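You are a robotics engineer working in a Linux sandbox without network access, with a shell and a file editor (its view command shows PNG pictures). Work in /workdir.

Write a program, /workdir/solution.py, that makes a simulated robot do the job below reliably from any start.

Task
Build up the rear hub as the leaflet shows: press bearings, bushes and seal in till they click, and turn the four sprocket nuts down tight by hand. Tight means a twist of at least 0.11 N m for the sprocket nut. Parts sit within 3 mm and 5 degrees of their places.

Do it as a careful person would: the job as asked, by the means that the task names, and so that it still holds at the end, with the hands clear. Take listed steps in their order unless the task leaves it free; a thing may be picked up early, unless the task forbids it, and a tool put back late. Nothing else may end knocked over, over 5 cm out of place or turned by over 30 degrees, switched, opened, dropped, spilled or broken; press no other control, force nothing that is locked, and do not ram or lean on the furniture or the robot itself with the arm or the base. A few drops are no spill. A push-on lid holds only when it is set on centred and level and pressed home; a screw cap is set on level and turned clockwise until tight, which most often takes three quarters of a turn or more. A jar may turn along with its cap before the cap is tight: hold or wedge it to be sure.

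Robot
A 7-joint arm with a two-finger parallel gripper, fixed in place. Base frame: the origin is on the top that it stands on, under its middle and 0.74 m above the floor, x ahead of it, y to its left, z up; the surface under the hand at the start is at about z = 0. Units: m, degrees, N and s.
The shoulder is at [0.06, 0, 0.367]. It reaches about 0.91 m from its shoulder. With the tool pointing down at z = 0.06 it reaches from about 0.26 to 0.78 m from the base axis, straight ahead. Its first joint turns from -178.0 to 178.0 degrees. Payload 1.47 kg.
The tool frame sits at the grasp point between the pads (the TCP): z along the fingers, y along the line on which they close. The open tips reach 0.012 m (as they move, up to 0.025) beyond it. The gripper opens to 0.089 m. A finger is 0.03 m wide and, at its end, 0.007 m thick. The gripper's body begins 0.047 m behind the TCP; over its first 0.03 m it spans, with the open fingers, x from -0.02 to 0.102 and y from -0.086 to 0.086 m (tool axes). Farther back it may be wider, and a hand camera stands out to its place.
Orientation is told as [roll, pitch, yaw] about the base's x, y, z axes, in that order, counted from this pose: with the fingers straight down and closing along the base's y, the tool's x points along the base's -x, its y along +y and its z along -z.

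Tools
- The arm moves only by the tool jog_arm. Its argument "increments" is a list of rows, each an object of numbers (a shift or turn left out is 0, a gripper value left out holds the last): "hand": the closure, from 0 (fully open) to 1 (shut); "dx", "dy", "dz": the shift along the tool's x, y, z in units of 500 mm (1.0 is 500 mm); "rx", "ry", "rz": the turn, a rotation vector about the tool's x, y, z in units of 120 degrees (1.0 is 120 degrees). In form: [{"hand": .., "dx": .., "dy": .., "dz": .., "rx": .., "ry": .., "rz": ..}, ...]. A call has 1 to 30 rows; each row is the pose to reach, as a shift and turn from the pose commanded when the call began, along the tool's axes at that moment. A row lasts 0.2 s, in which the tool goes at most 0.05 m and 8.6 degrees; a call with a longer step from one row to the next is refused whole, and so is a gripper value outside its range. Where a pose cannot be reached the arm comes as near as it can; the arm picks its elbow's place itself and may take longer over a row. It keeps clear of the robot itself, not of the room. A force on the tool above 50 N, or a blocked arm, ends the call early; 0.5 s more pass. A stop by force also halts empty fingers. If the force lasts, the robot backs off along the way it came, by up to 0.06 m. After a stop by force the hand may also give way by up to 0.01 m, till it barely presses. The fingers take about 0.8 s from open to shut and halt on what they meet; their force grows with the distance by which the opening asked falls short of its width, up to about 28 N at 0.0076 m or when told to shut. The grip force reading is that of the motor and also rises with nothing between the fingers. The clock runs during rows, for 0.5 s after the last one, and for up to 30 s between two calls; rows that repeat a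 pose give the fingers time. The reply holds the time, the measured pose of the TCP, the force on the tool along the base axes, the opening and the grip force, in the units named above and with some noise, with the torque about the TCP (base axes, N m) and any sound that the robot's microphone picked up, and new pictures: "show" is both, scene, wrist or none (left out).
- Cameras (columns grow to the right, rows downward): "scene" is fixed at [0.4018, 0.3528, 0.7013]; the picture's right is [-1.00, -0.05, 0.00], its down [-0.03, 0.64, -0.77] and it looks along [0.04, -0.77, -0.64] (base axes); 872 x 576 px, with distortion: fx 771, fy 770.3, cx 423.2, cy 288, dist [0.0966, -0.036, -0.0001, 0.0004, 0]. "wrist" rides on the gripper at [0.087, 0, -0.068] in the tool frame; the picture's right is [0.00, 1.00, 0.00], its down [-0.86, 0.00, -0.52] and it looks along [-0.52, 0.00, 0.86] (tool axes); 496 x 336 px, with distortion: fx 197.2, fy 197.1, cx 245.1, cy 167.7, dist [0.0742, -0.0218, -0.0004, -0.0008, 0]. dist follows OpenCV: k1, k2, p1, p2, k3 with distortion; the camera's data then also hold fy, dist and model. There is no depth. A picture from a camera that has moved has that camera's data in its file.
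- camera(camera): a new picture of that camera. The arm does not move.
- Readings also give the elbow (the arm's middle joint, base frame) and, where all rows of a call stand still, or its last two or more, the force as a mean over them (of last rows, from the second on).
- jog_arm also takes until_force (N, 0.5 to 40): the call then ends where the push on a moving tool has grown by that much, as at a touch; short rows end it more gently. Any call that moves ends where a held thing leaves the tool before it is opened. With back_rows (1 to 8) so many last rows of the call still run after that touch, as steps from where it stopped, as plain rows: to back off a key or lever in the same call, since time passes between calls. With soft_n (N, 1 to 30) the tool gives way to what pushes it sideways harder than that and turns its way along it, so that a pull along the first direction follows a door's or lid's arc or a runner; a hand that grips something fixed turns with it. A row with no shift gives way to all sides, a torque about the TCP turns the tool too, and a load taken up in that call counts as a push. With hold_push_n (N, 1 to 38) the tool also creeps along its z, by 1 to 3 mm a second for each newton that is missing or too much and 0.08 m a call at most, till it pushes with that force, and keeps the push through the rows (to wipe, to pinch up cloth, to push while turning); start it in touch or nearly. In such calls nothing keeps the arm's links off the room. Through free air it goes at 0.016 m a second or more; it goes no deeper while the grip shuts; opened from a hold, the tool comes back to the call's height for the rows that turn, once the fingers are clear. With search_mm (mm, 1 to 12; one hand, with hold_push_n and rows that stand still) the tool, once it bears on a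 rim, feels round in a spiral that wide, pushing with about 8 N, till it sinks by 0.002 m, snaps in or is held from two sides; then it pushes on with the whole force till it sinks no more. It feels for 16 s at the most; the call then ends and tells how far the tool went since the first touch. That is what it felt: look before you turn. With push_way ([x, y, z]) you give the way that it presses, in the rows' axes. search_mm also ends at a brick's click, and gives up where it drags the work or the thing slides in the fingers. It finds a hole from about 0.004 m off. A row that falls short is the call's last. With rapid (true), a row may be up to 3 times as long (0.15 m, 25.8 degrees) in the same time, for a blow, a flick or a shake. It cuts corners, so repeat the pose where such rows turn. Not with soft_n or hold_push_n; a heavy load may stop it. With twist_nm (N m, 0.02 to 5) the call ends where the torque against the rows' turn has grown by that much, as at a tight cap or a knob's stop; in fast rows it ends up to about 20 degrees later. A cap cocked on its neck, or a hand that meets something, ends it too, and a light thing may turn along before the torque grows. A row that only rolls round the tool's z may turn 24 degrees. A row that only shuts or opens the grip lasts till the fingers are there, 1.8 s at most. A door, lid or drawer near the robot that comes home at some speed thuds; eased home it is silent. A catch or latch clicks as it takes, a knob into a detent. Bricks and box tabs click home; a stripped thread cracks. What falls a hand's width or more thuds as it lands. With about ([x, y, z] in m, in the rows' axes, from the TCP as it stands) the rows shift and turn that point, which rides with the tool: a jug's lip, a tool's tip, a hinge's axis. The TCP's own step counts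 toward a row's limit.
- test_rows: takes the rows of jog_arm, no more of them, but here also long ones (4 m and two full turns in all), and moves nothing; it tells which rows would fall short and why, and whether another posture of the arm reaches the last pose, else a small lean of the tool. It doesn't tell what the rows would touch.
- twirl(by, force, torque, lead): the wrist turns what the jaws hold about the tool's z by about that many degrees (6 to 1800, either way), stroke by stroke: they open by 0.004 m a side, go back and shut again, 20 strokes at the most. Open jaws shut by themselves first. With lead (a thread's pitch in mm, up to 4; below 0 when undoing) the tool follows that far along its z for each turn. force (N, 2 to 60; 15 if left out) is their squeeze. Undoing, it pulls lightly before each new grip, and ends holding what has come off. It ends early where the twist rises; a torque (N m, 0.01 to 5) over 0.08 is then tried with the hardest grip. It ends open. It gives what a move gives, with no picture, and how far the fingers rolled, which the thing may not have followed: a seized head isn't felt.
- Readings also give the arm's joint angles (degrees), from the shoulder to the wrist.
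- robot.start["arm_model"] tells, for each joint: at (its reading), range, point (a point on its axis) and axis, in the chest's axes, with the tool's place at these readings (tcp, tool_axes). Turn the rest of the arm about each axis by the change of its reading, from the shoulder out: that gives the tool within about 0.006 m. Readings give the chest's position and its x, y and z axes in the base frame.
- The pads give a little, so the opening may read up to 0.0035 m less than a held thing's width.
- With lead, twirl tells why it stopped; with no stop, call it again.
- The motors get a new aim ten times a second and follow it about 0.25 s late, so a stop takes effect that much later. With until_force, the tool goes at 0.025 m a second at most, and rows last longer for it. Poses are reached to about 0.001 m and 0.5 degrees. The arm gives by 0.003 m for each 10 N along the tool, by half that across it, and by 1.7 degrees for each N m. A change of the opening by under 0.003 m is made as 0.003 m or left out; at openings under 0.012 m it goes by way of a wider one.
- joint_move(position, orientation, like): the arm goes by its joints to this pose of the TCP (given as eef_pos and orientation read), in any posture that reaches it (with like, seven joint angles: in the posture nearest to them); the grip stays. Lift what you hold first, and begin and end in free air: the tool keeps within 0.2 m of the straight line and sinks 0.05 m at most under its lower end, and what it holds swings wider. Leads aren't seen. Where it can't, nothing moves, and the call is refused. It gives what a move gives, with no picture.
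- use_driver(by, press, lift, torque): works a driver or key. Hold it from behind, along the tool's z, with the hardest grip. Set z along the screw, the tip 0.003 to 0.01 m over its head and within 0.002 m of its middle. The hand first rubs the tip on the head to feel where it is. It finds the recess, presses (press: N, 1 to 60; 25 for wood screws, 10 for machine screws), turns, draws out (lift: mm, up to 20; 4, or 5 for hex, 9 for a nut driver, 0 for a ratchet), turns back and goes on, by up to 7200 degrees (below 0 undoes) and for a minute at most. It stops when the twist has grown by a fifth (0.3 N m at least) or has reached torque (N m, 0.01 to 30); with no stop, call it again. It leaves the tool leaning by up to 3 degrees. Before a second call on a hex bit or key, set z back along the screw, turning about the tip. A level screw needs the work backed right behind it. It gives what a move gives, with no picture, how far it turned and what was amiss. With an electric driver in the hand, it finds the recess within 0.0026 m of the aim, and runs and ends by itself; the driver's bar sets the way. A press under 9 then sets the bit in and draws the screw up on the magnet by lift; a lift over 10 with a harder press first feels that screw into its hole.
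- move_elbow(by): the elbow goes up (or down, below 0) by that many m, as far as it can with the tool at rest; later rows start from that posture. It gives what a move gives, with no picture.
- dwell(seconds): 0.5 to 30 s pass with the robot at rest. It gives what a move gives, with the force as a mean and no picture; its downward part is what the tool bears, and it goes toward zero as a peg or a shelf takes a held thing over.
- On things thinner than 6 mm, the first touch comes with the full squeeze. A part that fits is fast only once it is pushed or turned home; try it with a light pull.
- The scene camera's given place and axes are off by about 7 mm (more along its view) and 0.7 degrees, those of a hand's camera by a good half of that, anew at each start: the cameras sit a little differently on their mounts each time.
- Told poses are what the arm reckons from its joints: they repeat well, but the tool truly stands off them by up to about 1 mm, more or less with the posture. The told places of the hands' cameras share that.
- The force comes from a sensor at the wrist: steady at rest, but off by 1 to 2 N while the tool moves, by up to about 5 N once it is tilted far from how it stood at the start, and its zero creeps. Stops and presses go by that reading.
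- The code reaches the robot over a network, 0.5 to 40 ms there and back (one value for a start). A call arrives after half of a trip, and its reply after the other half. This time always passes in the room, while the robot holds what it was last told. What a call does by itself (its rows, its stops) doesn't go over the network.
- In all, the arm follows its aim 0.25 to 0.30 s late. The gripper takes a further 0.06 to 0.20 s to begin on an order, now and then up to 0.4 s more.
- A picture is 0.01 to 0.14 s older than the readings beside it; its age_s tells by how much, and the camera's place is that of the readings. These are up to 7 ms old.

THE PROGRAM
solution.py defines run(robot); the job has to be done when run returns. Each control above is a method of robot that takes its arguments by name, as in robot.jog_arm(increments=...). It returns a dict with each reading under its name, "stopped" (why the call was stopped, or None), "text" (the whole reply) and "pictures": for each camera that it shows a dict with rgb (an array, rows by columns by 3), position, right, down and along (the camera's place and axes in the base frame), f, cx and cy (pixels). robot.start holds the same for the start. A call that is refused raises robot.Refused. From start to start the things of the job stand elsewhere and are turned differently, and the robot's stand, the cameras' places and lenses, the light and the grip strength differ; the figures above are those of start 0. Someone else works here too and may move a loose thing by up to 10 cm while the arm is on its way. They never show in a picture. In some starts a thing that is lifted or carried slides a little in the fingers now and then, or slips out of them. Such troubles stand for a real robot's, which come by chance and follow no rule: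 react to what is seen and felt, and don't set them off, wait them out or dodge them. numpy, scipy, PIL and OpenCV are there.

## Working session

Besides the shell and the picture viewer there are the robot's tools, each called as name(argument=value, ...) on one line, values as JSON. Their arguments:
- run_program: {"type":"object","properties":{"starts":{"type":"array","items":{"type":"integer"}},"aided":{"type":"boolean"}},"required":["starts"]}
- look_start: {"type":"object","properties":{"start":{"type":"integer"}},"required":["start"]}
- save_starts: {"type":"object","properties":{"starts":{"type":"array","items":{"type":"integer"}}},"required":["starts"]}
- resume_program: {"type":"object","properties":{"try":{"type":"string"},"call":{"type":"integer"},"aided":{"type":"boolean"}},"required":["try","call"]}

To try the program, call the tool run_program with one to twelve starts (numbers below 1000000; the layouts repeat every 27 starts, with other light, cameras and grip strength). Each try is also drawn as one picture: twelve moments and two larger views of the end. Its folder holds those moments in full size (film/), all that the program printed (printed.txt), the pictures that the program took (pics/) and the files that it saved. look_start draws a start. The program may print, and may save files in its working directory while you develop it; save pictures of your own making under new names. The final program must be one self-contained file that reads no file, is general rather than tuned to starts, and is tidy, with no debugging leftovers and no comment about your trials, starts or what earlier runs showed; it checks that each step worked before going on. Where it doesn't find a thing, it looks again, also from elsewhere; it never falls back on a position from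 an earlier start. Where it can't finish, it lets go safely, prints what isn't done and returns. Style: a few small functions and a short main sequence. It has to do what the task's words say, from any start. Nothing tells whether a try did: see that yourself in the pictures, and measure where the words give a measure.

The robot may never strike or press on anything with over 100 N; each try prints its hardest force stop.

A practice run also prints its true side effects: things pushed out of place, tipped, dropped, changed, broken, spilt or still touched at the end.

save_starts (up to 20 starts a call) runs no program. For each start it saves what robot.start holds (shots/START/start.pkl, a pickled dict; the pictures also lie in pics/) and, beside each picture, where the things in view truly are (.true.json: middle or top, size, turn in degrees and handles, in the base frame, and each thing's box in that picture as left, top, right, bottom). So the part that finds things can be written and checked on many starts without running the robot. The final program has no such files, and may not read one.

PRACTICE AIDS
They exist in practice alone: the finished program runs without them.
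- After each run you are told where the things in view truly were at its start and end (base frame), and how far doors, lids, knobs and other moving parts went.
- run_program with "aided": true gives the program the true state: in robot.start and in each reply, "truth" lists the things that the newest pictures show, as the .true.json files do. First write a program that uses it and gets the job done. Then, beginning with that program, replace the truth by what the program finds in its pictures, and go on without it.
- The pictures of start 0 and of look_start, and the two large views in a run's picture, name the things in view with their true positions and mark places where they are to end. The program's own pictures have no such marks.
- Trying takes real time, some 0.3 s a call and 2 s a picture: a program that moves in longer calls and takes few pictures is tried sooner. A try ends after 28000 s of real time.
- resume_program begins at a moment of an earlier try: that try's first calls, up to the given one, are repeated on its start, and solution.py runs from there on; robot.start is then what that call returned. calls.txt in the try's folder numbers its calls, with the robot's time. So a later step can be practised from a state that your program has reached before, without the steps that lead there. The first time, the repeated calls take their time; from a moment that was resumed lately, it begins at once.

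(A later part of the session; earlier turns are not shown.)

```bash
cd /workdir; ls; ls dev; cat src/50_skills.py
```

```text
dev
pics
runs
shots
solution.py
src
start0
tab.py
v
base.py
build.sh
cal.pkl
crop.py
data.py
drops.py
dry.txt
ex1.py
ex2.py
ex3.py
ex4.py
ex5.py
fake.py
final.py
final.sh
fitgeo.py
g028.png
g030.png
g1.txt
g2.txt
kin.py
lg.sh
lint.py
mont.py
o.png
o2.png
old_collect.py
replay.py
sol.py
src_ctx10
src_ctx3
src_ctx5a
src_ctx6a
src_ctx7a
src_ctx9a
st_bear.py
st_set.py
st_tint.py
t125.py
t133.py
t134.py
t_107.py
t_17.py
t_board.py
t_box.py
t_cal.py
t_cal2.py
t_cal3.py
t_cal4.py
t_dry.py
t_false.py
t_free.py
t_held.py
t_lie.py
t_near.py
t_parts.py
t_plan.py
t_reach.py
t_reach2.py
t_slide.py
t_spr.py
t_spr2.py
t_surveys.py
t_tint.py
t_view.py
t_wheel.py
t_wheel2.py
t_why.py
t_why2.py
tints.pkl
topv.py
tr1.py
tr10.py
tr2.py
tr3.py
tr4.py
tr5.py
tr6.py
tr7.py
tr8.py
tr9.py
# ---------------------------------------------------------------- handling

SLOW = 0.0005        # a row so short that a touch tilts nothing in the fingers
NUT_TORQUE = 0.18
NUT_GRIP = 0.1213    # fingertips this high hold a nut all the way down, and clear the carrier's boss


def is_on_hub(part):
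    return part.centre[2] > 0.07


class Hand:
    """Picks things up and sets them down."""

    def __init__(self, arm, eyes):
        self.arm, self.eyes, self.bench = arm, eyes, arm.bench
        self.taken = self.grasp = None    # the part in the fingers, as it stood, and how it was taken
        self.misses = []                  # poses at which the fingers failed to take hold
        self.chosen = []                  # places that the hand has gone to for a part
        self.crowded = []                 # spots of the board that turned out not to be free

    def best_grasp(self, grasps, thing, hover=HOVER):
        """The best grasp with room to spare, else one at which the fingers may graze something."""
        def missed(pose):
            return any(gap(pose.p, miss.p) < 0.02 and np.abs(pose.R - miss.R).max() < 0.3 for miss in self.misses)

        grasps = [(cost + 12 * missed(grasp.pose), grasp) for cost, grasp in grasps]
        for margin in (0.0015, 0.0005, -0.0005):
            grasp = first_that_fits(self.arm, grasps, thing, hover, margin)
            if grasp:
                return grasp
        raise Lost('the fingers cannot get at the part')

    def effort(self, part):
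        return (abs(gap(part.centre, SHOULDER) - 0.48) + (part.axis[2] < 0.999) + 0.3 * ramp(part.score, 0.6, 0.2)
                + 0.7 * sum(gap(part.centre, place) < 0.01 for place in self.chosen) - 9 * is_on_hub(part))

    def choose(self, kind):
        """The handiest loose part of a kind; while one is missing, looks over the whole board and then on the hub."""
        for search in (self.eyes.survey_all, partial(self.eyes.search_hub, kind)):
            if len(self.bench.loose(kind)) < self.bench.to_fit.count(kind):
                search()
        if not self.bench.loose(kind):
            raise Lost(f'no {kind.name} is in sight')
        part = min(self.bench.loose(kind), key=self.effort)
        self.chosen.append(part.centre)
        return part

    def hover(self, grasp, distance=HOVER):
        self.arm.grip(grasp.opening)
        try:
            self.arm.travel(grasp.pose.back(distance))
        except Blocked:
            self.misses.append(grasp.pose)
            raise

    def approach(self, part):
        """Brings the open hand over a part and looks again; gives the part as seen and its grasp."""
        kind, views = part.kind, []
        if not stands(part):
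            views = self.eyes.look_round(part.centre, (60, -60), 0.18, part)
            part = self.eyes.refit(part, views)
        for _ in range(3):
            if part is None or part.kind != kind:
                break
            grasp = self.best_grasp(small_part_grasps(part), part)
            log('grasp', grasp.pose.local(part.centre), 'facing', wrap(bearing(grasp.pose.R[:, 1]) + 90 - outward(part.centre)), 'tilt', np.degrees(np.arcsin(grasp.pose.R[2, 0])), grasp.opening, grasp.set_tilt)  # DEBUG
            self.hover(grasp)
            views.append(self.eyes.view())
            planned, part = part, self.eyes.refit(part, views[-1:])
            if part and len(views) > 1 and gap(part.centre, planned.centre) < 0.008:
                part = self.eyes.refit(part, views)
            if part and part.kind == kind and is_alike(part, planned):
                return part, grasp._replace(pose=grasp.pose.shifted(part.centre - planned.centre))
            if not part or part.kind != kind:
                self.misses.append(grasp.pose)
        raise Lost(f'the {kind.name} is not where it was')

    def shut(self, kind, width):
        """Whether the fingers shut on this width. The seal is only lightly squeezed, so that it stays round."""
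        openings, give = ((0.040, 0.040, 0.037), 0.012) if kind is SEAL else ((0, 0), 0.007)
        for opening in openings:
            self.arm.grip(opening)
            log('closed', 'w', self.arm.width, self.arm.reply['finger_force'], self.arm.reply['force'])  # DEBUG
            if self.arm.reply['finger_force'] > 3.5:
                return -give < self.arm.width - width < 0.003
        return False

    def close_on(self, grasp, kind):
        """Goes in from the hover and shuts the fingers; backs off unless they hold the part."""
        arm = self.arm
        if arm.feel(grasp.pose, 5) < 0.003 and self.shut(kind, grasp.width):
            return True
        log('missed', 'short', np.linalg.norm(grasp.pose.p - arm.pose.p))  # DEBUG
        self.misses.append(grasp.pose)
        arm.grip(grasp.opening)
        arm.move(grasp.pose.back(HOVER))
        return False

    def lift(self, part, grasp):
        self.taken, self.grasp = part, grasp._replace(pose=self.arm.pose)
        self.bench.forget(part)
        self.note_load()
        self.arm.lift(0.04)

    def note_load(self):
        self.arm.hold(self.grasp.pose.local(drum_points(drum_of(self.taken))))

    def take(self, part, grasp):
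        if not self.close_on(grasp, part.kind):
            raise Lost(f'the fingers missed the {part.kind.name}')
        self.lift(part, grasp)

    def top_with(self, axes):
        """Where the held part's top points when the tool has these axes."""
        return axes @ (self.taken.axis @ self.grasp.pose.R)

    def release(self, width):
        self.taken = None
        self.arm.grip(width)

    def retrieve(self, part, grasps):
        """Takes a part from where it has fallen and sets it on the board."""
        grasp = self.best_grasp(grasps, part)
        log('retrieve', grasp.pose.local(part.centre), 'tool', grasp.pose.R[:, 2], grasp.opening, grasp.set_tilt)  # DEBUG
        self.hover(grasp)
        self.take(part, grasp)
        return self.stand_down()

    def fetch(self, part):
        """Picks up a small part, upright and held so that it can go straight in."""
        if is_on_hub(part):
            part = self.retrieve(part, small_part_grasps(part))
        for _ in range(6):
            self.take(*self.approach(part))
            if self.grasp.set_tilt is None:
                return
            part = self.stand_down()
        raise Lost(f'the {part.kind.name} will not stand upright')

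    def set_downs(self, opening):
        """The ways to set the held part on the board: the tool's pose, and the part at rest."""
        arm, kind = self.arm, self.taken.kind
        points = np.concatenate([arm.load, *finger_shape(arm.width), *finger_shape(opening)])
        spots = [spot for spot in self.bench.free_spots(kind.radius) if all(gap(spot, p) > 0.04 for p in self.crowded)]
        for spot, swing in product(spots[:40], (0, 45, -45, 90, -90)):
            axes = tool_axes(outward(spot) + swing, self.grasp.set_tilt or 0)
            lowest = (points @ axes[2]).min()
            pose = Pose(at_height(spot - axes @ arm.load.mean(0), BOARD_TOP - lowest), axes)
            if arm.fits(pose.shifted(0.01 * Z), points, 0.009) and arm.solve(pose.back(0.04)) is not None:
                top = self.top_with(axes)
                upright = abs(top[2]) > np.cos(np.radians(tipping_angle(kind)))
                centre = spot + (kind.height / 2 if upright else kind.radius) * Z
                yield pose, Part(kind, centre, unit(top * (Z if upright else X + Y)), 1, top)

    def can_be_righted(self, part):
        righting = (entry for entry in small_part_grasps(part) if entry[0] < NOT_UPRIGHT)
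        return stands(part) or first_that_fits(self.arm, righting, part)

    def stand_down(self):
        """Sets the held part down on a free spot of the board; gives the part as it then stands."""
        arm, early_before = self.arm, 0
        opening = max(arm.width, self.grasp.width) + 0.01
        for _ in range(3):
            handy = (way for way in islice(self.set_downs(opening), 15) if self.can_be_righted(way[1]))
            pose, part = next(chain(handy, self.set_downs(opening)), (None, None))
            if not part:
                break
            arm.travel(pose.shifted(0.025 * Z))
            early = arm.feel(pose.shifted(-0.008 * Z), 3) - 0.008
            log('stood down', brief(part), 'early', early, 'w', arm.width)  # DEBUG
            if early < 0.0105 or abs(early - early_before) < 0.002:
                self.bench.parts.append(part)
                self.release(opening)
                arm.move(arm.pose.back(0.04), step=0.012)
                return part
            self.crowded.append(part.centre)
            early_before = early
            arm.move(arm.pose.shifted(0.025 * Z))
        raise Lost('there is no free spot on the board')

    def settle(self, piece, grasps):
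        """Finds the carrier or the sprocket after a mishap, and lays it flat on the board if it is not."""
        self.bench.forget(piece)
        part = self.eyes.search_board(piece)
        height = min(piece.middle, BOARD_TOP + piece.kind.height / 2, key=lambda z: abs(z - part.centre[2]))
        if not stands(part) or abs(height - part.centre[2]) > 0.003:
            part = self.retrieve(part, leaning_grasps(grasps(piece), piece.ring, part))
            height = part.centre[2]
        piece.rest_at(at_height(part.centre, height))
        self.bench.forget(part)
        self.bench.pieces.append(piece)
        self.eyes.locate(piece)

    def fetch_piece(self, piece, grasps):
        """Picks up the carrier or the sprocket; gives the hand's pose in the piece's frame."""
        for _ in range(4):
            grasp, before = self.best_grasp(grasps(piece), piece, 0.05), piece.frame
            self.hover(grasp, 0.05)
            if not self.eyes.confirm(piece):
                if not self.eyes.locate(piece):
                    break
            elif gap(piece.frame.origin, before.origin) < 0.003:
                if self.close_on(grasp._replace(pose=piece.frame.carry(before.relate(grasp.pose))), piece.kind):
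                    self.bench.forget(piece)
                    self.lift(piece.ring, grasp)
                    return piece.frame.relate(self.grasp.pose)
        self.bench.forget(piece)
        raise Lost(f'the {piece.kind.name} is not where it was')

    def let_go(self):
        """Sets down what is still between the fingers, or notes what has dropped; tells whether it set a part down."""
        arm = self.arm
        if self.taken and arm.load is None:
            arm.grip(0)
            log('shut', arm.width, arm.reply['finger_force'])  # DEBUG
            if arm.width > 0.003:
                self.note_load()
        if arm.load is not None:
            arm.lift(0.03)
            return bool(self.stand_down())
        if self.taken:
            self.bench.parts.append(self.taken._replace(clue=self.top_with(arm.pose.R)))
        self.taken = None
        return False

    def recover(self):
        if not self.let_go() and self.bench.to_fit[0] not in (CARRIER, SPROCKET):
            self.eyes.survey()


class Fitter:
    """Builds up the hub."""

    def __init__(self, hand):
        self.hand, self.arm, self.eyes, self.bench = hand, hand.arm, hand.eyes, hand.bench
        self.sag = 0.0      # how much too high the arm reckons itself at the hub
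        self.clicked = 0    # the number of parts that have been pressed in
        self.faults = []

    @property
    def hub(self):
        return self.bench.hub

    @property
    def tips(self):
        return self.arm.tips - self.sag

    @property
    def top(self):
        return max(top for _, _, top in self.hub.bulk)

    def over(self, place, height, width=None):
        """The upright pose that puts the fingertips at this height over a place on the hub."""
        p = at_height(self.hub.frame.world(place), height + self.sag + tip_reach(width or self.arm.width))
        return Pose(p, tool_axes(outward(self.hub.top)))

    def check_hub(self):
        """Goes over the hub and makes sure of where it stands."""
        hang = 0 if self.arm.load is None else self.arm.load[:, 2].max() - tip_reach(self.arm.width)
        for _ in range(3):
            above = self.over(CENTRE, self.top + max(hang + 0.015, 0.035))
            self.arm.travel(above.shifted(-0.035 * above.R[:, 0]))
            if self.eyes.confirm(self.hub):
                return
            self.eyes.locate(self.hub)
        raise Lost('the hub is not where it was')

    def sink(self, height, force, step):
        """Feels straight down toward a height of the fingertips; tells how far over it they stop."""
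        self.arm.feel(self.arm.aim.shifted((height - self.tips) * Z), force, step)
        return self.tips - height

    def rise(self):
        """Takes the empty fingers straight up, clear of the hub."""
        self.arm.move(self.arm.aim.shifted(max(self.top + 0.009 - self.tips, 0) * Z))

    def touch(self, place, height, width=0.0):
        """Sets the fingertips lightly on a place of the hub; tells how far over this height they bear."""
        self.rise()
        self.arm.grip(width)
        self.arm.move(self.over(place, self.top + 0.009))
        self.sink(height - 0.004, 3, 2 * SLOW)
        log('touch', 'off', (self.tips - height) * 1e3, said(self.arm.reply))  # DEBUG
        return self.tips - height

    def press(self, force):
        self.sink(self.tips - 0.02, force, 0.002)
        log('press', force, self.tips, said(self.arm.reply))  # DEBUG

    def insert(self, kind, place, rim, depth):
        """Brings a part to the hole at a place on the hub and sets it in, unless it has dropped straight into it."""
        part = self.hand.choose(kind)
        is_in = gap(part.centre, self.hub.frame.world(place)) < 0.003 and part.centre[2] < rim + kind.height / 2 - MM
        if is_in:
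            self.bench.forget(part)
            self.arm.grip(2 * kind.radius + 0.008)
        else:
            self.hand.fetch(part)
        self.check_hub()
        self.arm.move(self.over(place, self.tips))
        if not is_in:
            self.set_in(kind, rim, depth)

    def set_in(self, kind, rim, depth):
        """Feels the held part so deep into the hole under it, and lets go."""
        arm, at_rim, leeway = self.arm, rim + kind.height - kind.hold, 0.0018
        self.sink(at_rim + 0.003, 4, 0.005)
        self.sink(at_rim - 0.003, 2, SLOW)
        log('lowered', kind.name, 'sunk', (at_rim - self.tips) * 1e3, said(arm.reply))  # DEBUG
        if self.tips < at_rim - 0.001:
            self.sink(at_rim - depth - 0.002, 3, max(depth / 12, SLOW))
            log('  on, short', (self.tips - at_rim + depth) * 1e3, said(arm.reply))  # DEBUG
        if self.tips > at_rim - depth + (0.0012 if kind in (NUT, COLLAR) else 0.0005):
            was = arm.pose.p  # DEBUG
            arm.search(3, 0.004)
            log('  searched, short', (self.tips - at_rim + depth) * 1e3, (arm.pose.p - was)[:2] * 1e3, said(arm.reply))  # DEBUG
            if 'sank' in str(arm.reply['stopped']):
                leeway = 0.005    # it is in, but may have slid down in the fingers
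        if not -0.0018 < self.tips - at_rim + depth < leeway:
            raise Lost(f'the {kind.name} does not go in')
        self.hand.release(max(arm.width, 2 * kind.radius) + 0.008)

    def take_out(self, kind, place, rim):
        """Lifts out a part that sits askew on its hole, if it comes with a light pull."""
        arm, width = self.arm, 2 * kind.radius
        self.rise()
        grasp = Grasp(self.over(place, rim + 0.001, width), width, width + 0.014, 0)
        arm.grip(grasp.opening)
        if self.hand.close_on(grasp, kind):
            if arm.feel(arm.aim.shifted(0.008 * Z), 4.5, 2 * SLOW) < 0.002:
                self.hand.lift(Part(kind, at_height(arm.pose.p, rim + 0.010), Z, 1), grasp)
                raise Lost(f'the {kind.name} went in askew')
            log('stuck', said(arm.reply))  # DEBUG
            arm.grip(grasp.opening)

    def nudge_down(self, kind, place, rim, top):
        """Sets the fingertips on a part in its hole, and brings it down to near this height."""
        width = 0.02 if kind is SEAL else 0
        if self.touch(place, top, width) > 0.004:
            self.press(6)
        if self.tips > top + 0.004:
            self.take_out(kind, place, rim)
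            self.touch(place, top, width)

    def press_in(self, kind, place, rim, top):
        """Sets a part into its hole and presses it till it clicks; its top is then at this height."""
        self.insert(kind, place, rim, kind.height - kind.hold)
        snaps = self.arm.sounds['snap']
        self.nudge_down(kind, place, rim, top)
        self.hub.bulk = self.hub.bulk + [(place, kind.radius, top)]
        for force in (34, 38, 40):
            self.press(force)
            if self.arm.sounds['snap'] > snaps:
                self.clicked += 1
                return self.rise()
        if abs(self.tips - top) > 0.002:
            raise Trouble(f'the {kind.name} does not go home')
        self.faults.append(f'a {kind.name} is in, but did not click')
        self.rise()

    def all_hold(self):
        """Whether the parts that were pressed in still hold; a bush that has popped is pressed anew by its stud."""
        for place in [*STUDS, *STUDS]:
            if self.arm.sounds['snap'] - self.arm.sounds['pop'] >= self.clicked:
                return True
            self.touch(place, STUD_TOP)
            self.press(38)
            self.rise()
        return False

    def mount(self, piece, grasps, middle, entry):
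        """Puts the carrier or the sprocket on, its middle at this height; its pins or studs meet earlier by entry."""
        arm, name = self.arm, piece.kind.name
        if piece not in self.bench.pieces:
            self.hand.settle(piece, grasps)
        arm.grip(0.06)
        self.check_hub()
        grip = self.hand.fetch_piece(piece, grasps).shifted((middle - piece.middle + self.sag) * Z)
        x, y, yaw = self.hub.frame.pose
        poses = [Frame(x, y, yaw + quarter).carry(grip) for quarter in range(0, 360, 90)]
        poses = [pose for pose in poses if all(arm.solve(pose.shifted(z * Z)) is not None for z in (0, entry + 0.025))]
        if not poses:
            raise Lost('the hub is out of reach')
        seat = min(poses, key=lambda pose: np.abs(arm.solve(pose)[[2, 4, 6]]).sum())
        arm.travel(seat.shifted((entry + 0.025) * Z))
        self.eyes.view()  # DEBUG
        for twist in (0, 1.2, -1.2):
            arm.feel(Pose(seat.p + (entry + 0.004) * Z, turn(Z, twist) @ seat.R), 4)
            arm.feel(arm.aim.shifted(-0.011 * Z), 2.5, SLOW)
            log('entered', name, (arm.pose.p - seat.p) * 1e3, said(arm.reply))  # DEBUG
            if arm.pose.p[2] > seat.p[2] + entry - 0.004:
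                arm.search(4, 0.004)
                log('searched', (arm.pose.p - seat.p) * 1e3, said(arm.reply))  # DEBUG
            if arm.pose.p[2] < seat.p[2] + entry - 0.004:
                arm.feel(Pose(at_height(arm.pose.p, seat.p[2] - 0.002), arm.aim.R), 5, 2 * SLOW)
                log('mounted', name, (arm.pose.p - seat.p) * 1e3, said(arm.reply))  # DEBUG
                return self.hand.release(arm.width + 0.009)
        raise Lost(f'the {name} does not go on')

    def press_flat(self, name, height):
        """Feels a face between the studs, pressing where it is above this height, till two sides in a row are down."""
        was_down = False
        for side in (0, 180, 90, 270, 0, 180):
            is_down = self.touch(0.054 * heading(side), height) < 0.0017
            if is_down and was_down:
                return self.rise()
            if not is_down:
                self.press(15)
            was_down = is_down
        raise Trouble(f'the {name} does not lie flat')

    def fit_tube(self):
        self.check_hub()
        self.sag += self.touch(0.026 * X, HUB_TOP)
        self.rise()
        self.insert(TUBE, CENTRE, BORE_TOP, BORE_TOP + TUBE.height - TUBE.hold - HUB_TOP)
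        self.rise()

    def fit_carrier(self):
        self.mount(self.bench.carrier, carrier_grasps, CARRIER_TOP - CARRIER.height / 2 - MM, 0.014)
        self.hub.outline, self.hub.bulk = MOUNTED_OUTLINE, MOUNTED_BULK
        self.press_flat('carrier', CARRIER_TOP)
        self.all_hold()

    def fit_sprocket(self):
        self.mount(self.bench.sprocket, sprocket_grasps, BOSS_TOP + 0.0025, 0.009)
        self.hub.outline, self.hub.bulk = WHEEL_OUTLINE, WHEEL_BULK
        self.press_flat('sprocket', SPROCKET_TOP)

    def tighten(self):
        """Turns the nut between the fingers till the twist rises twice in a row, with them clear of the boss."""
        arm, stud, stops = self.arm, self.arm.pose.p, 0
        for _ in range(8):
            upright = tool_axes(bearing(arm.pose.R[:, 0]))
            arm.feel(Pose(at_height(stud, arm.pose.p[2] + NUT_GRIP - self.tips), upright), 4, 0.002)
            log('regrip', self.tips, arm.width, said(arm.reply))  # DEBUG
            arm.note(arm.robot.twirl(by=760, torque=NUT_TORQUE, lead=0.01))
            log('twirl', self.tips, arm.width, (arm.pose.p - stud)[:2] * 1e3, arm.reply['force'], said(arm.reply))  # DEBUG
            if arm.width < 0.02:
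                self.rise()
                raise Lost('the sprocket nut has come off its stud')
            stops = stops + 1 if 'torque' in str(arm.reply['stopped']) else 0
            if stops > 1 and self.tips > BOSS_TOP + 0.0003:
                return True
            arm.grip(2 * NUT.radius + 0.009)
        return False

    def fit_nut(self, place):
        self.insert(NUT, place, STUD_TOP, 0.0038)
        self.hub.outline = self.hub.outline[:, gap(self.hub.outline[0], place) > 0.01]
        if QUICK: self.hub.bulk = self.hub.bulk + [(place, 0.0098, 0.135)]; return self.rise()  # DEBUG
        for _ in range(2):
            if self.tighten() and self.touch(place, STUD_TOP) < 0.002:
                break
            self.take_out(NUT, place, STUD_TOP)
        else:
            self.faults.append('a sprocket nut is not tight')
        self.rise()
        self.hub.bulk = self.hub.bulk + [(place, 0.0098, STUD_TOP)]

    def fit_collar(self):
        if not self.all_hold():
            self.faults.append('a pressed part has come loose')
        self.insert(COLLAR, CENTRE, BOSS_TOP, BOSS_TOP - BLUE_TOP)
        self.hub.bulk = self.hub.bulk + [(CENTRE, 0.015, 0.137)]
        self.nudge_down(COLLAR, CENTRE, BOSS_TOP, COLLAR_TOP)
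        self.press(10)
        if abs(self.tips - COLLAR_TOP) > 0.002:
            self.faults.append('the axle collar is not home')
        self.rise()

    def steps(self):
        """One for each part of the leaflet."""
        return [self.fit_tube,
                partial(self.press_in, ORANGE, CENTRE, HUB_TOP, HUB_TOP),
                *[partial(self.press_in, BUSH, place, HUB_TOP, BUSH_TOP) for place in POCKETS],
                self.fit_carrier,
                partial(self.press_in, BLUE, CENTRE, BOSS_TOP, BLUE_TOP),
                partial(self.press_in, SEAL, CENTRE, BOSS_TOP, BOSS_TOP),
                self.fit_sprocket,
                *[partial(self.fit_nut, place) for place in STUDS],
                self.fit_collar]
```

```bash
cd /workdir; cat dev/t_held.py; cat src/60_main.py
```

```text
from replay import *
from crop import shots
import os,time
def fit_held(view, pose, kind, middle):
    face = circles(*[(radius, -kind.height / 2) for radius in kind.edges])
    def match(seats):
        points = face[:, None] @ turn(Y, seats[:, 2:]).transpose(0, 2, 1) + (middle + seats[:, :2] @ [X, Z])[:, None]
        pixels, ahead = view.project(pose.world(points))
        return view.edge_match(pixels, ahead - pixels).mean(1)
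    seats = grid(steps(0.004, 0.0005), steps(0.003, 0.001), steps(24, 3))
    return climb(match, seats[match(seats).argmax()], [MM, MM, 2])
if __name__=='__main__':
  rows=[]
  for run in sorted(glob.glob('/workdir/runs/03[4-7]_*')+glob.glob('/workdir/runs/04[01]_*')):
    r=os.path.basename(run)
    if not os.path.exists(run+'/state0.pkl'): continue
    b,arm,eyes=setup(r,0); L=open(run+'/log.txt').read().split('\n')
    for s in shots(r):
        if s['load'] is None: continue
        for t in s['truth']:
            for name,kind in (('orange',ORANGE),('blue',BLUE)):
                loc=(np.array(t['centre'])-s['p'])@s['R']
                if name in t['name'] and np.linalg.norm(loc)<0.03:
                    middle=(tip_reach(s['width'])-kind.hold+kind.height/2)*Z
                    t0=time.time(); score,seat=fit_held(View(s,eyes.mount),Pose(s['p'],s['R']),kind,middle)
                    after=[l for l in L if l and s['time']<float(l[:6])<s['time']+30]
                    res=' '.join(l[7:].replace('orange bearing ','').replace('blue bearing ','').strip()[:38].split(' force')[0] for l in after if any(w in l for w in ('lowered','searched')))
                    rows.append((name,score,*(seat[:2]*1e3),seat[2],*((loc-middle)*1e3),t['tilt']))
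                    print('%-13s %-6s sc %.2f dx %5.2f dz %5.2f tilt %5.1f | true %5.1f %5.1f %5.1f %d | %s'%(r,*rows[-1],res))
  a=np.array([r[1:] for r in rows]); print('dx sd',a[:,1].std(),'mean',a[:,1].mean(),'err sd',(a[:,1]-a[:,4]).std(),(a[:,1]-a[:,4]).mean(),'tilt',a[:,3].mean(),a[:,3].std())
# ---------------------------------------------------------------- the job

def see_board(robot):
    """The board's frame from the scene camera; the arm draws back if it is in the way. None if it is not found."""
    picture = robot.start['pictures']['scene']
    for _ in range(3):
        board = find_board(View(picture))
        if board:
            return board
        picture = robot.jog_arm(increments=[{'dz': -0.05}, {'dz': -0.1}], show='scene')['pictures']['scene']
    return None


def persist(step, hand):
    """Runs a step, anew after each mishap."""
    for attempt in range(8):
        try:
            if attempt:
                hand.recover()
            return step()
        except (Lost, hand.arm.robot.Refused) as mishap:
            print('Trying again:', mishap)
            log('AGAIN', mishap)  # DEBUG
    raise Trouble('too many mishaps')


def run(robot):
    robot = Counted(robot)  # DEBUG
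    if RESUME: globals()["see_board"] = lambda r: Frame(0, 0, 0)  # DEBUG
    board = see_board(robot)
    if not board:
        return print('The parts board is not in sight. Nothing is done.')
    bench = Bench(board)
    arm = Arm(robot, bench)
    CLOCK[0] = arm  # DEBUG
    eyes = Eyes(arm)
    hand = Hand(arm, eyes)
    fitter = Fitter(hand)
    if RESUME: resumed(fitter)  # DEBUG
    if TRIAL: return TRIAL(fitter)  # DEBUG
    try:
        persist(eyes.get_bearings, hand)
        for step in fitter.steps():
            checkpoint(fitter)  # DEBUG
            persist(step, hand)
            del bench.to_fit[0]
    except Trouble as trouble:
        print(f'Stopped: {trouble}.')
        with suppress(Trouble, robot.Refused):
            hand.let_go()
    arm.move(arm.pose.shifted(0.05 * Z))
    left = fitter.faults + [kind.name for kind in bench.to_fit]
    print('Not done: ' + ', '.join(left) if left else 'The hub is built.')
```

```bash
cd /workdir; cat src/35_arm.py; cat src/05_debug.py
```

```text
# ---------------------------------------------------------------- the arm

DOWN = np.diag([-1.0, 1.0, -1.0])


class Pose(namedtuple('Pose', 'p R')):
    """The TCP's place and the tool's axes."""

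    def shifted(self, shift):
        return Pose(self.p + shift, self.R)

    def back(self, distance):
        return self.shifted(-distance * self.R[:, 2])

    def world(self, points):
        return points @ self.R.T + self.p

    def local(self, points):
        return (points - self.p) @ self.R


def tool_axes(facing, tilt=0):
    """The camera's side points to this bearing, and the fingers lean that way from straight down."""
    return turn(Z, facing + 180) @ DOWN @ turn(Y, tilt)


class Arm:
    """The robot's controls in terms of poses in the base frame."""

    def __init__(self, robot, bench):
        self.robot, self.bench, self.load, self.sounds = robot, bench, None, Counter()
        model, chest = robot.start['arm_model'], np.array(robot.start['chest position'])
        self.home, self.limits = np.array(model['at']), np.array(model['range'])
        self.pivots, self.axles = np.array(model['point']) + chest, unit(np.array(model['axis']))
        self.tool = Pose(np.array(model['tcp']) + chest, np.array(model['tool_axes']).T)
        self.note(robot.start)

    def note(self, reply, aim=None):
        """Takes in the readings, and the pose that is now commanded if the call went through."""
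        self.reply, self.width, self.joints = reply, reply['width'], np.array(reply['joint angles'])
        self.pose = Pose(np.array(reply['eef_pos']),
                         Rotation.from_euler('xyz', reply['orientation'], degrees=True).as_matrix() @ DOWN)
        self.aim = aim if aim and not reply['stopped'] else self.pose
        self.sounds.update(str(reply.get('heard')).split(', '))
        if reply.get('heard'): log('HEARD', reply['heard'])  # DEBUG

    @property
    def tips(self):
        """The height of the fingertips when they point straight down."""
        return self.pose.p[2] - tip_reach(self.width)

    def forward(self, joints):
        """The tool's pose, and a point on each joint's axis and its direction."""
        whole, shift, pivots, axles = np.eye(3), np.zeros(3), [], []
        for pivot, axle, spin in zip(self.pivots, self.axles, turn(self.axles, (joints - self.home)[:, None])):
            pivots.append(whole @ pivot + shift)
            axles.append(whole @ axle)
            shift, whole = shift + whole @ (pivot - spin @ pivot), whole @ spin
        return Pose(whole @ self.tool.p + shift, whole @ self.tool.R), np.array(pivots), np.array(axles)

    def solve(self, pose):
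        """Joint angles in an easy posture for this pose, or None."""
        ahead = outward(pose.back(0.15).p)
        joints = np.array([ahead, 20, 0, 115, 0, 45, wrap(ahead - bearing(pose.R[:, 1]) - 90)])
        ease = np.array([1, 1, 0.3, 1, 0.8, 1, 1])
        for _ in range(30):
            now, pivots, axles = self.forward(joints)
            error = np.r_[pose.p - now.p, 0.3 * Rotation.from_matrix(pose.R @ now.R.T).as_rotvec()]
            if error @ error < 1e-7:
                easy = joints[1] > -36 and 30 < joints[3] < 176 and np.all(np.abs(joints[[2, 4, 6]]) < [45, 115, 165])
                return joints if easy else None
            slopes = np.r_[np.cross(axles, now.p - pivots).T, 0.3 * axles.T] * ease
            step = slopes.T @ np.linalg.solve(slopes @ slopes.T + (1e-5 + 0.1 * error @ error) * np.eye(6), error)
            joints = np.clip(joints + np.degrees(ease * step), *(self.limits + [3, -3]).T)
        return None

    def room(self, joints, hand, but=None):
        """The least clearance of the forearm, the gripper's body and these points of the hand."""
        pose, pivots, _ = self.forward(joints)
        forearm = np.r_[np.linspace(pivots[3], pivots[5], 6), np.linspace(pivots[5], pose.back(0.27).p, 3)]
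        points = np.concatenate([forearm, pose.world(BODY_SHAPE), pose.world(hand)])
        margins = np.repeat([0.055, 0.004, 0], [len(forearm), len(BODY_SHAPE), len(hand)])
        return (self.bench.clearance(points, but) - margins).min()

    def hand(self):
        return np.concatenate([*finger_shape(self.width), *([] if self.load is None else [self.load])])

    def fits(self, pose, hand, margin, but=None):
        """Whether the arm reaches this pose with so much room."""
        if self.bench.clearance(pose.world(hand), but).min() < margin:
            return False
        joints = self.solve(pose)
        return joints is not None and self.room(joints, hand, but) >= margin - 0.001

    def raised(self, pose, height):
        """A reachable pose over this one, at least so high."""
        inward = heading(outward(pose.p)) * np.sign(0.45 - gap(pose.p, SHOULDER))
        above = (pose.shifted(max(height - pose.p[2], 0) * Z + pull * inward) for pull in np.arange(0, 0.13, 0.02))
        return next((p for p in above if self.solve(p) is not None), None)

    def is_clear(self, route, margin):
        """Whether there is so much room all along a route, except just where it begins and ends."""
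        hand = self.hand()
        path = np.concatenate([np.linspace(start, end, int(np.abs(end - start).max() / 3) + 6)
                               for start, end in zip(route, route[1:])])
        rooms = np.array([self.room(joints, hand) for joints in path])
        leeway = [rooms[end] - 0.002 + 0.001 * np.abs(path - path[end]).max(1) for end in (0, -1)]
        return np.all(rooms >= np.minimum(margin, np.minimum(*leeway)))

    def travel(self, goal):
        """Goes to a pose by the joints, as high on the way as it takes to pass everything."""
        ahead = outward(goal.p)
        detour = Pose(SHOULDER + 0.42 * heading(ahead) + 0.24 * Z, tool_axes(ahead))
        for by_way_of, margin, height in product(([], [detour]), (0.02, 0.005), (0, 0.12, 0.16, 0.2, 0.25, 0.32)):
            up, down = ([self.raised(end, height)] if end.p[2] < height - 0.01 else [] for end in (self.pose, goal))
            stops = up + by_way_of + down + [goal]
            route = [None if stop is None else self.solve(stop) for stop in stops]
            if all(joints is not None for joints in route) and self.is_clear([self.joints] + route, margin):
                try:
                    for stop, joints in zip(stops, route):
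                        self.swing(stop, joints)
                    return
                except self.robot.Refused as refusal:
                    log('refused', refusal, stop.p, joints)  # DEBUG
                    continue
        raise Blocked('there is no clear way for the arm')

    def swing(self, pose, joints):
        angles = Rotation.from_matrix(pose.R @ DOWN).as_euler('xyz', degrees=True)
        self.note(self.robot.joint_move(position=pose.p.tolist(), orientation=angles.tolist(), like=joints.tolist()),
                  pose)
        if np.abs(self.joints - joints).max() > 8 or self.reply['stopped']: log('posture', joints, self.joints, self.reply['stopped'])  # DEBUG
        self.check_load()
        if np.linalg.norm(self.pose.p - pose.p) > 0.02:
            raise Lost('the arm was stopped on its way')

    def move(self, pose, step=0.025, **options):
        """Goes straight to a nearby pose; tells how far short of it the tool stopped."""
        shift = self.aim.local(pose.p)
        spin = Rotation.from_matrix(self.aim.R.T @ pose.R).as_rotvec(degrees=True)
        count = int(min(30, 1 + max(np.linalg.norm(shift) / step, np.linalg.norm(spin) / 8)))
        rows = [dict(zip(('dx', 'dy', 'dz', 'rx', 'ry', 'rz'), (np.r_[shift / 0.5, spin / 120] * share).tolist()))
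                for share in np.arange(1, count + 1) / count]
        self.note(self.robot.jog_arm(increments=rows, **options), pose)
        if self.reply['stopped'] and not options: log('stopped', self.reply['stopped'])  # DEBUG
        self.check_load()
        return np.linalg.norm(pose.p - self.pose.p)

    def feel(self, pose, force, step=0.005):
        """Goes gently toward a pose till the tool meets this force."""
        return self.move(pose, step, until_force=force)

    def search(self, force, reach):
        """Feels round for the hole under what is held, and pushes it in."""
        self.note(self.robot.jog_arm(increments=[{}] * 2, hold_push_n=force, search_mm=reach / MM,
                                     push_way=(-self.pose.R[2]).tolist()))
        self.check_load()

    def grip(self, width):
        self.load = None
        self.note(self.robot.jog_arm(increments=[{'hand': float(np.clip(1 - width / OPEN, 0, 1))}] * 2), self.aim)

    def hold(self, points):
        """Notes that the fingers now carry the thing that these points (tool frame) lie on."""
        self.load, self.held_width, self.held_force = points, self.width, self.reply['finger_force']

    def check_load(self):
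        if self.load is None:
            return
        if (self.width < 0.6 * self.held_width or self.reply['finger_force'] < 0.4 * self.held_force
                or 'left the tool' in str(self.reply['stopped'])):
            log('lost load', self.width, self.reply['finger_force'], self.pose.p, self.reply['text'][-300:])  # DEBUG
            self.load = None
            raise Lost('the part slipped in the fingers')

    def lift(self, height):
        """Lifts what is held straight up, after sliding it out from under the robot's stand if need be."""
        hand, start = self.hand(), self.pose.shifted(0.009 * Z)
        slides = [0 * Z] + [far * heading(way) for far in (0.02, 0.04, 0.06, 0.08, 0.1) for way in range(0, 360, 20)]
        floor = min(0.004, self.bench.clearance(start.world(hand)).min() - 0.001)

        def is_free(slide):
            path = np.r_[np.linspace(0 * Z, slide, 5), np.linspace(slide, slide + height * Z, 8)]
            return all(self.bench.clearance(start.world(hand) + shift).min() > floor for shift in path)

        slide = next(filter(is_free, slides), 0 * Z)
        if slide.any():
            self.move(start)
            self.move(start.shifted(slide), step=0.012)
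        above = self.raised(start.shifted(slide), start.p[2] + height) or start.shifted(slide + height * Z)
        self.move(above, step=0.012)


np.set_printoptions(precision=4, suppress=True, linewidth=200)  # DEBUG
CLOCK = [None]  # DEBUG
def log(*words): print('%6.1f' % (CLOCK[0].reply['time'] if CLOCK[0] else 0), *[round(float(w), 4) if isinstance(w, float) else w for w in words], file=open('log.txt', 'a'))  # DEBUG
def brief(part): return part and '%s %s tilt %.0f to %.0f score %.2f' % (part.kind.name, part.centre, np.degrees(np.arccos(np.clip(part.axis[2], -1, 1))), bearing(part.axis), part.score)  # DEBUG
def said(reply): return ' | '.join(l.replace('stopped in row', 'stop').replace('the force on the tool changed by as much as was asked', 'force').replace('the tool went since the first touch', 'went').split('; the commanded')[0][:200] for l in reply['text'].split('\n') if not l.startswith(('joints allow', 'stops so far', 'mean force')) and l.split(':')[0] not in ('moment', 'time', 'eef_pos', 'orientation', 'width', 'finger_force', 'joint angles', 'elbow', 'chest position', 'chest axes'))  # DEBUG
import pickle, copy  # DEBUG
QUICK, FIRST, RESUME, TRIAL = False, 0, None, None  # DEBUG
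class Counted:  # DEBUG
    def __init__(s, r): s.r, s.n, s.start, s.Refused = r, 0, r.start, r.Refused  # DEBUG
    def __getattr__(s, name): s.n += 1; return getattr(s.r, name)  # DEBUG
def pname(piece): return {CARRIER: 'sprocket carrier', SPROCKET: 'gold'}.get(piece.kind, 'rear hub')  # DEBUG
def checkpoint(f):  # DEBUG
    b = f.bench; index = 15 - len(b.to_fit); log('==', index, b.to_fit[0].name, 'call', f.arm.robot.n)  # DEBUG
    pickle.dump((f.eyes.mount, f.sag, f.clicked, f.arm.sounds, b.board.pose, [(p in b.pieces, p.frame.pose, p.outline, p.bulk, p.middle) for p in (b.hub, b.carrier, b.sprocket)], [(LEAFLET.index(p.kind), *p[1:]) for p in b.parts]), open('state%d.pkl' % index, 'wb'))  # DEBUG
def resumed(f):  # DEBUG
    b = f.bench; f.eyes.mount, f.sag, f.clicked, f.arm.sounds, board, pieces, parts = pickle.load(open('/workdir/runs/%s/state%d.pkl' % (RESUME, FIRST), 'rb')); b.lay_out(Frame(*board))  # DEBUG
    for p, (there, pose, p.outline, p.bulk, p.middle) in zip((b.hub, b.carrier, b.sprocket), pieces): p.frame = Frame(*pose); there or b.forget(p)  # DEBUG
    b.parts = [Part(LEAFLET[p[0]], *p[1:]) for p in parts]; del b.to_fit[:FIRST]; left = f.steps()[FIRST:]; f.steps = lambda: left; f.eyes.get_bearings = lambda: None  # DEBUG
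TRUTH = [[]]  # DEBUG
def true_near(point, name=''):  # DEBUG
    T = [t for t in TRUTH[0] if name in t['name']]  # DEBUG
    if not T or point is None: return ''  # DEBUG
    t = min(T, key=lambda t: np.linalg.norm(np.array(t['centre']) - point)); return '[true %s off %s tilt %s yaw %s]' % (t['name'][-6:], ((point - np.array(t['centre'])) * 1e3).round(1), t['tilt'], t['yaw'])  # DEBUG
SHOTS = [0]  # DEBUG
def keep(pic, arm): SHOTS[0] += 1; pickle.dump(dict(pic, p=arm.pose.p, R=arm.pose.R, width=arm.width, time=arm.reply['time'], truth=TRUTH[0], load=arm.load), open('shots.pkl', 'ab'))  # DEBUG
```

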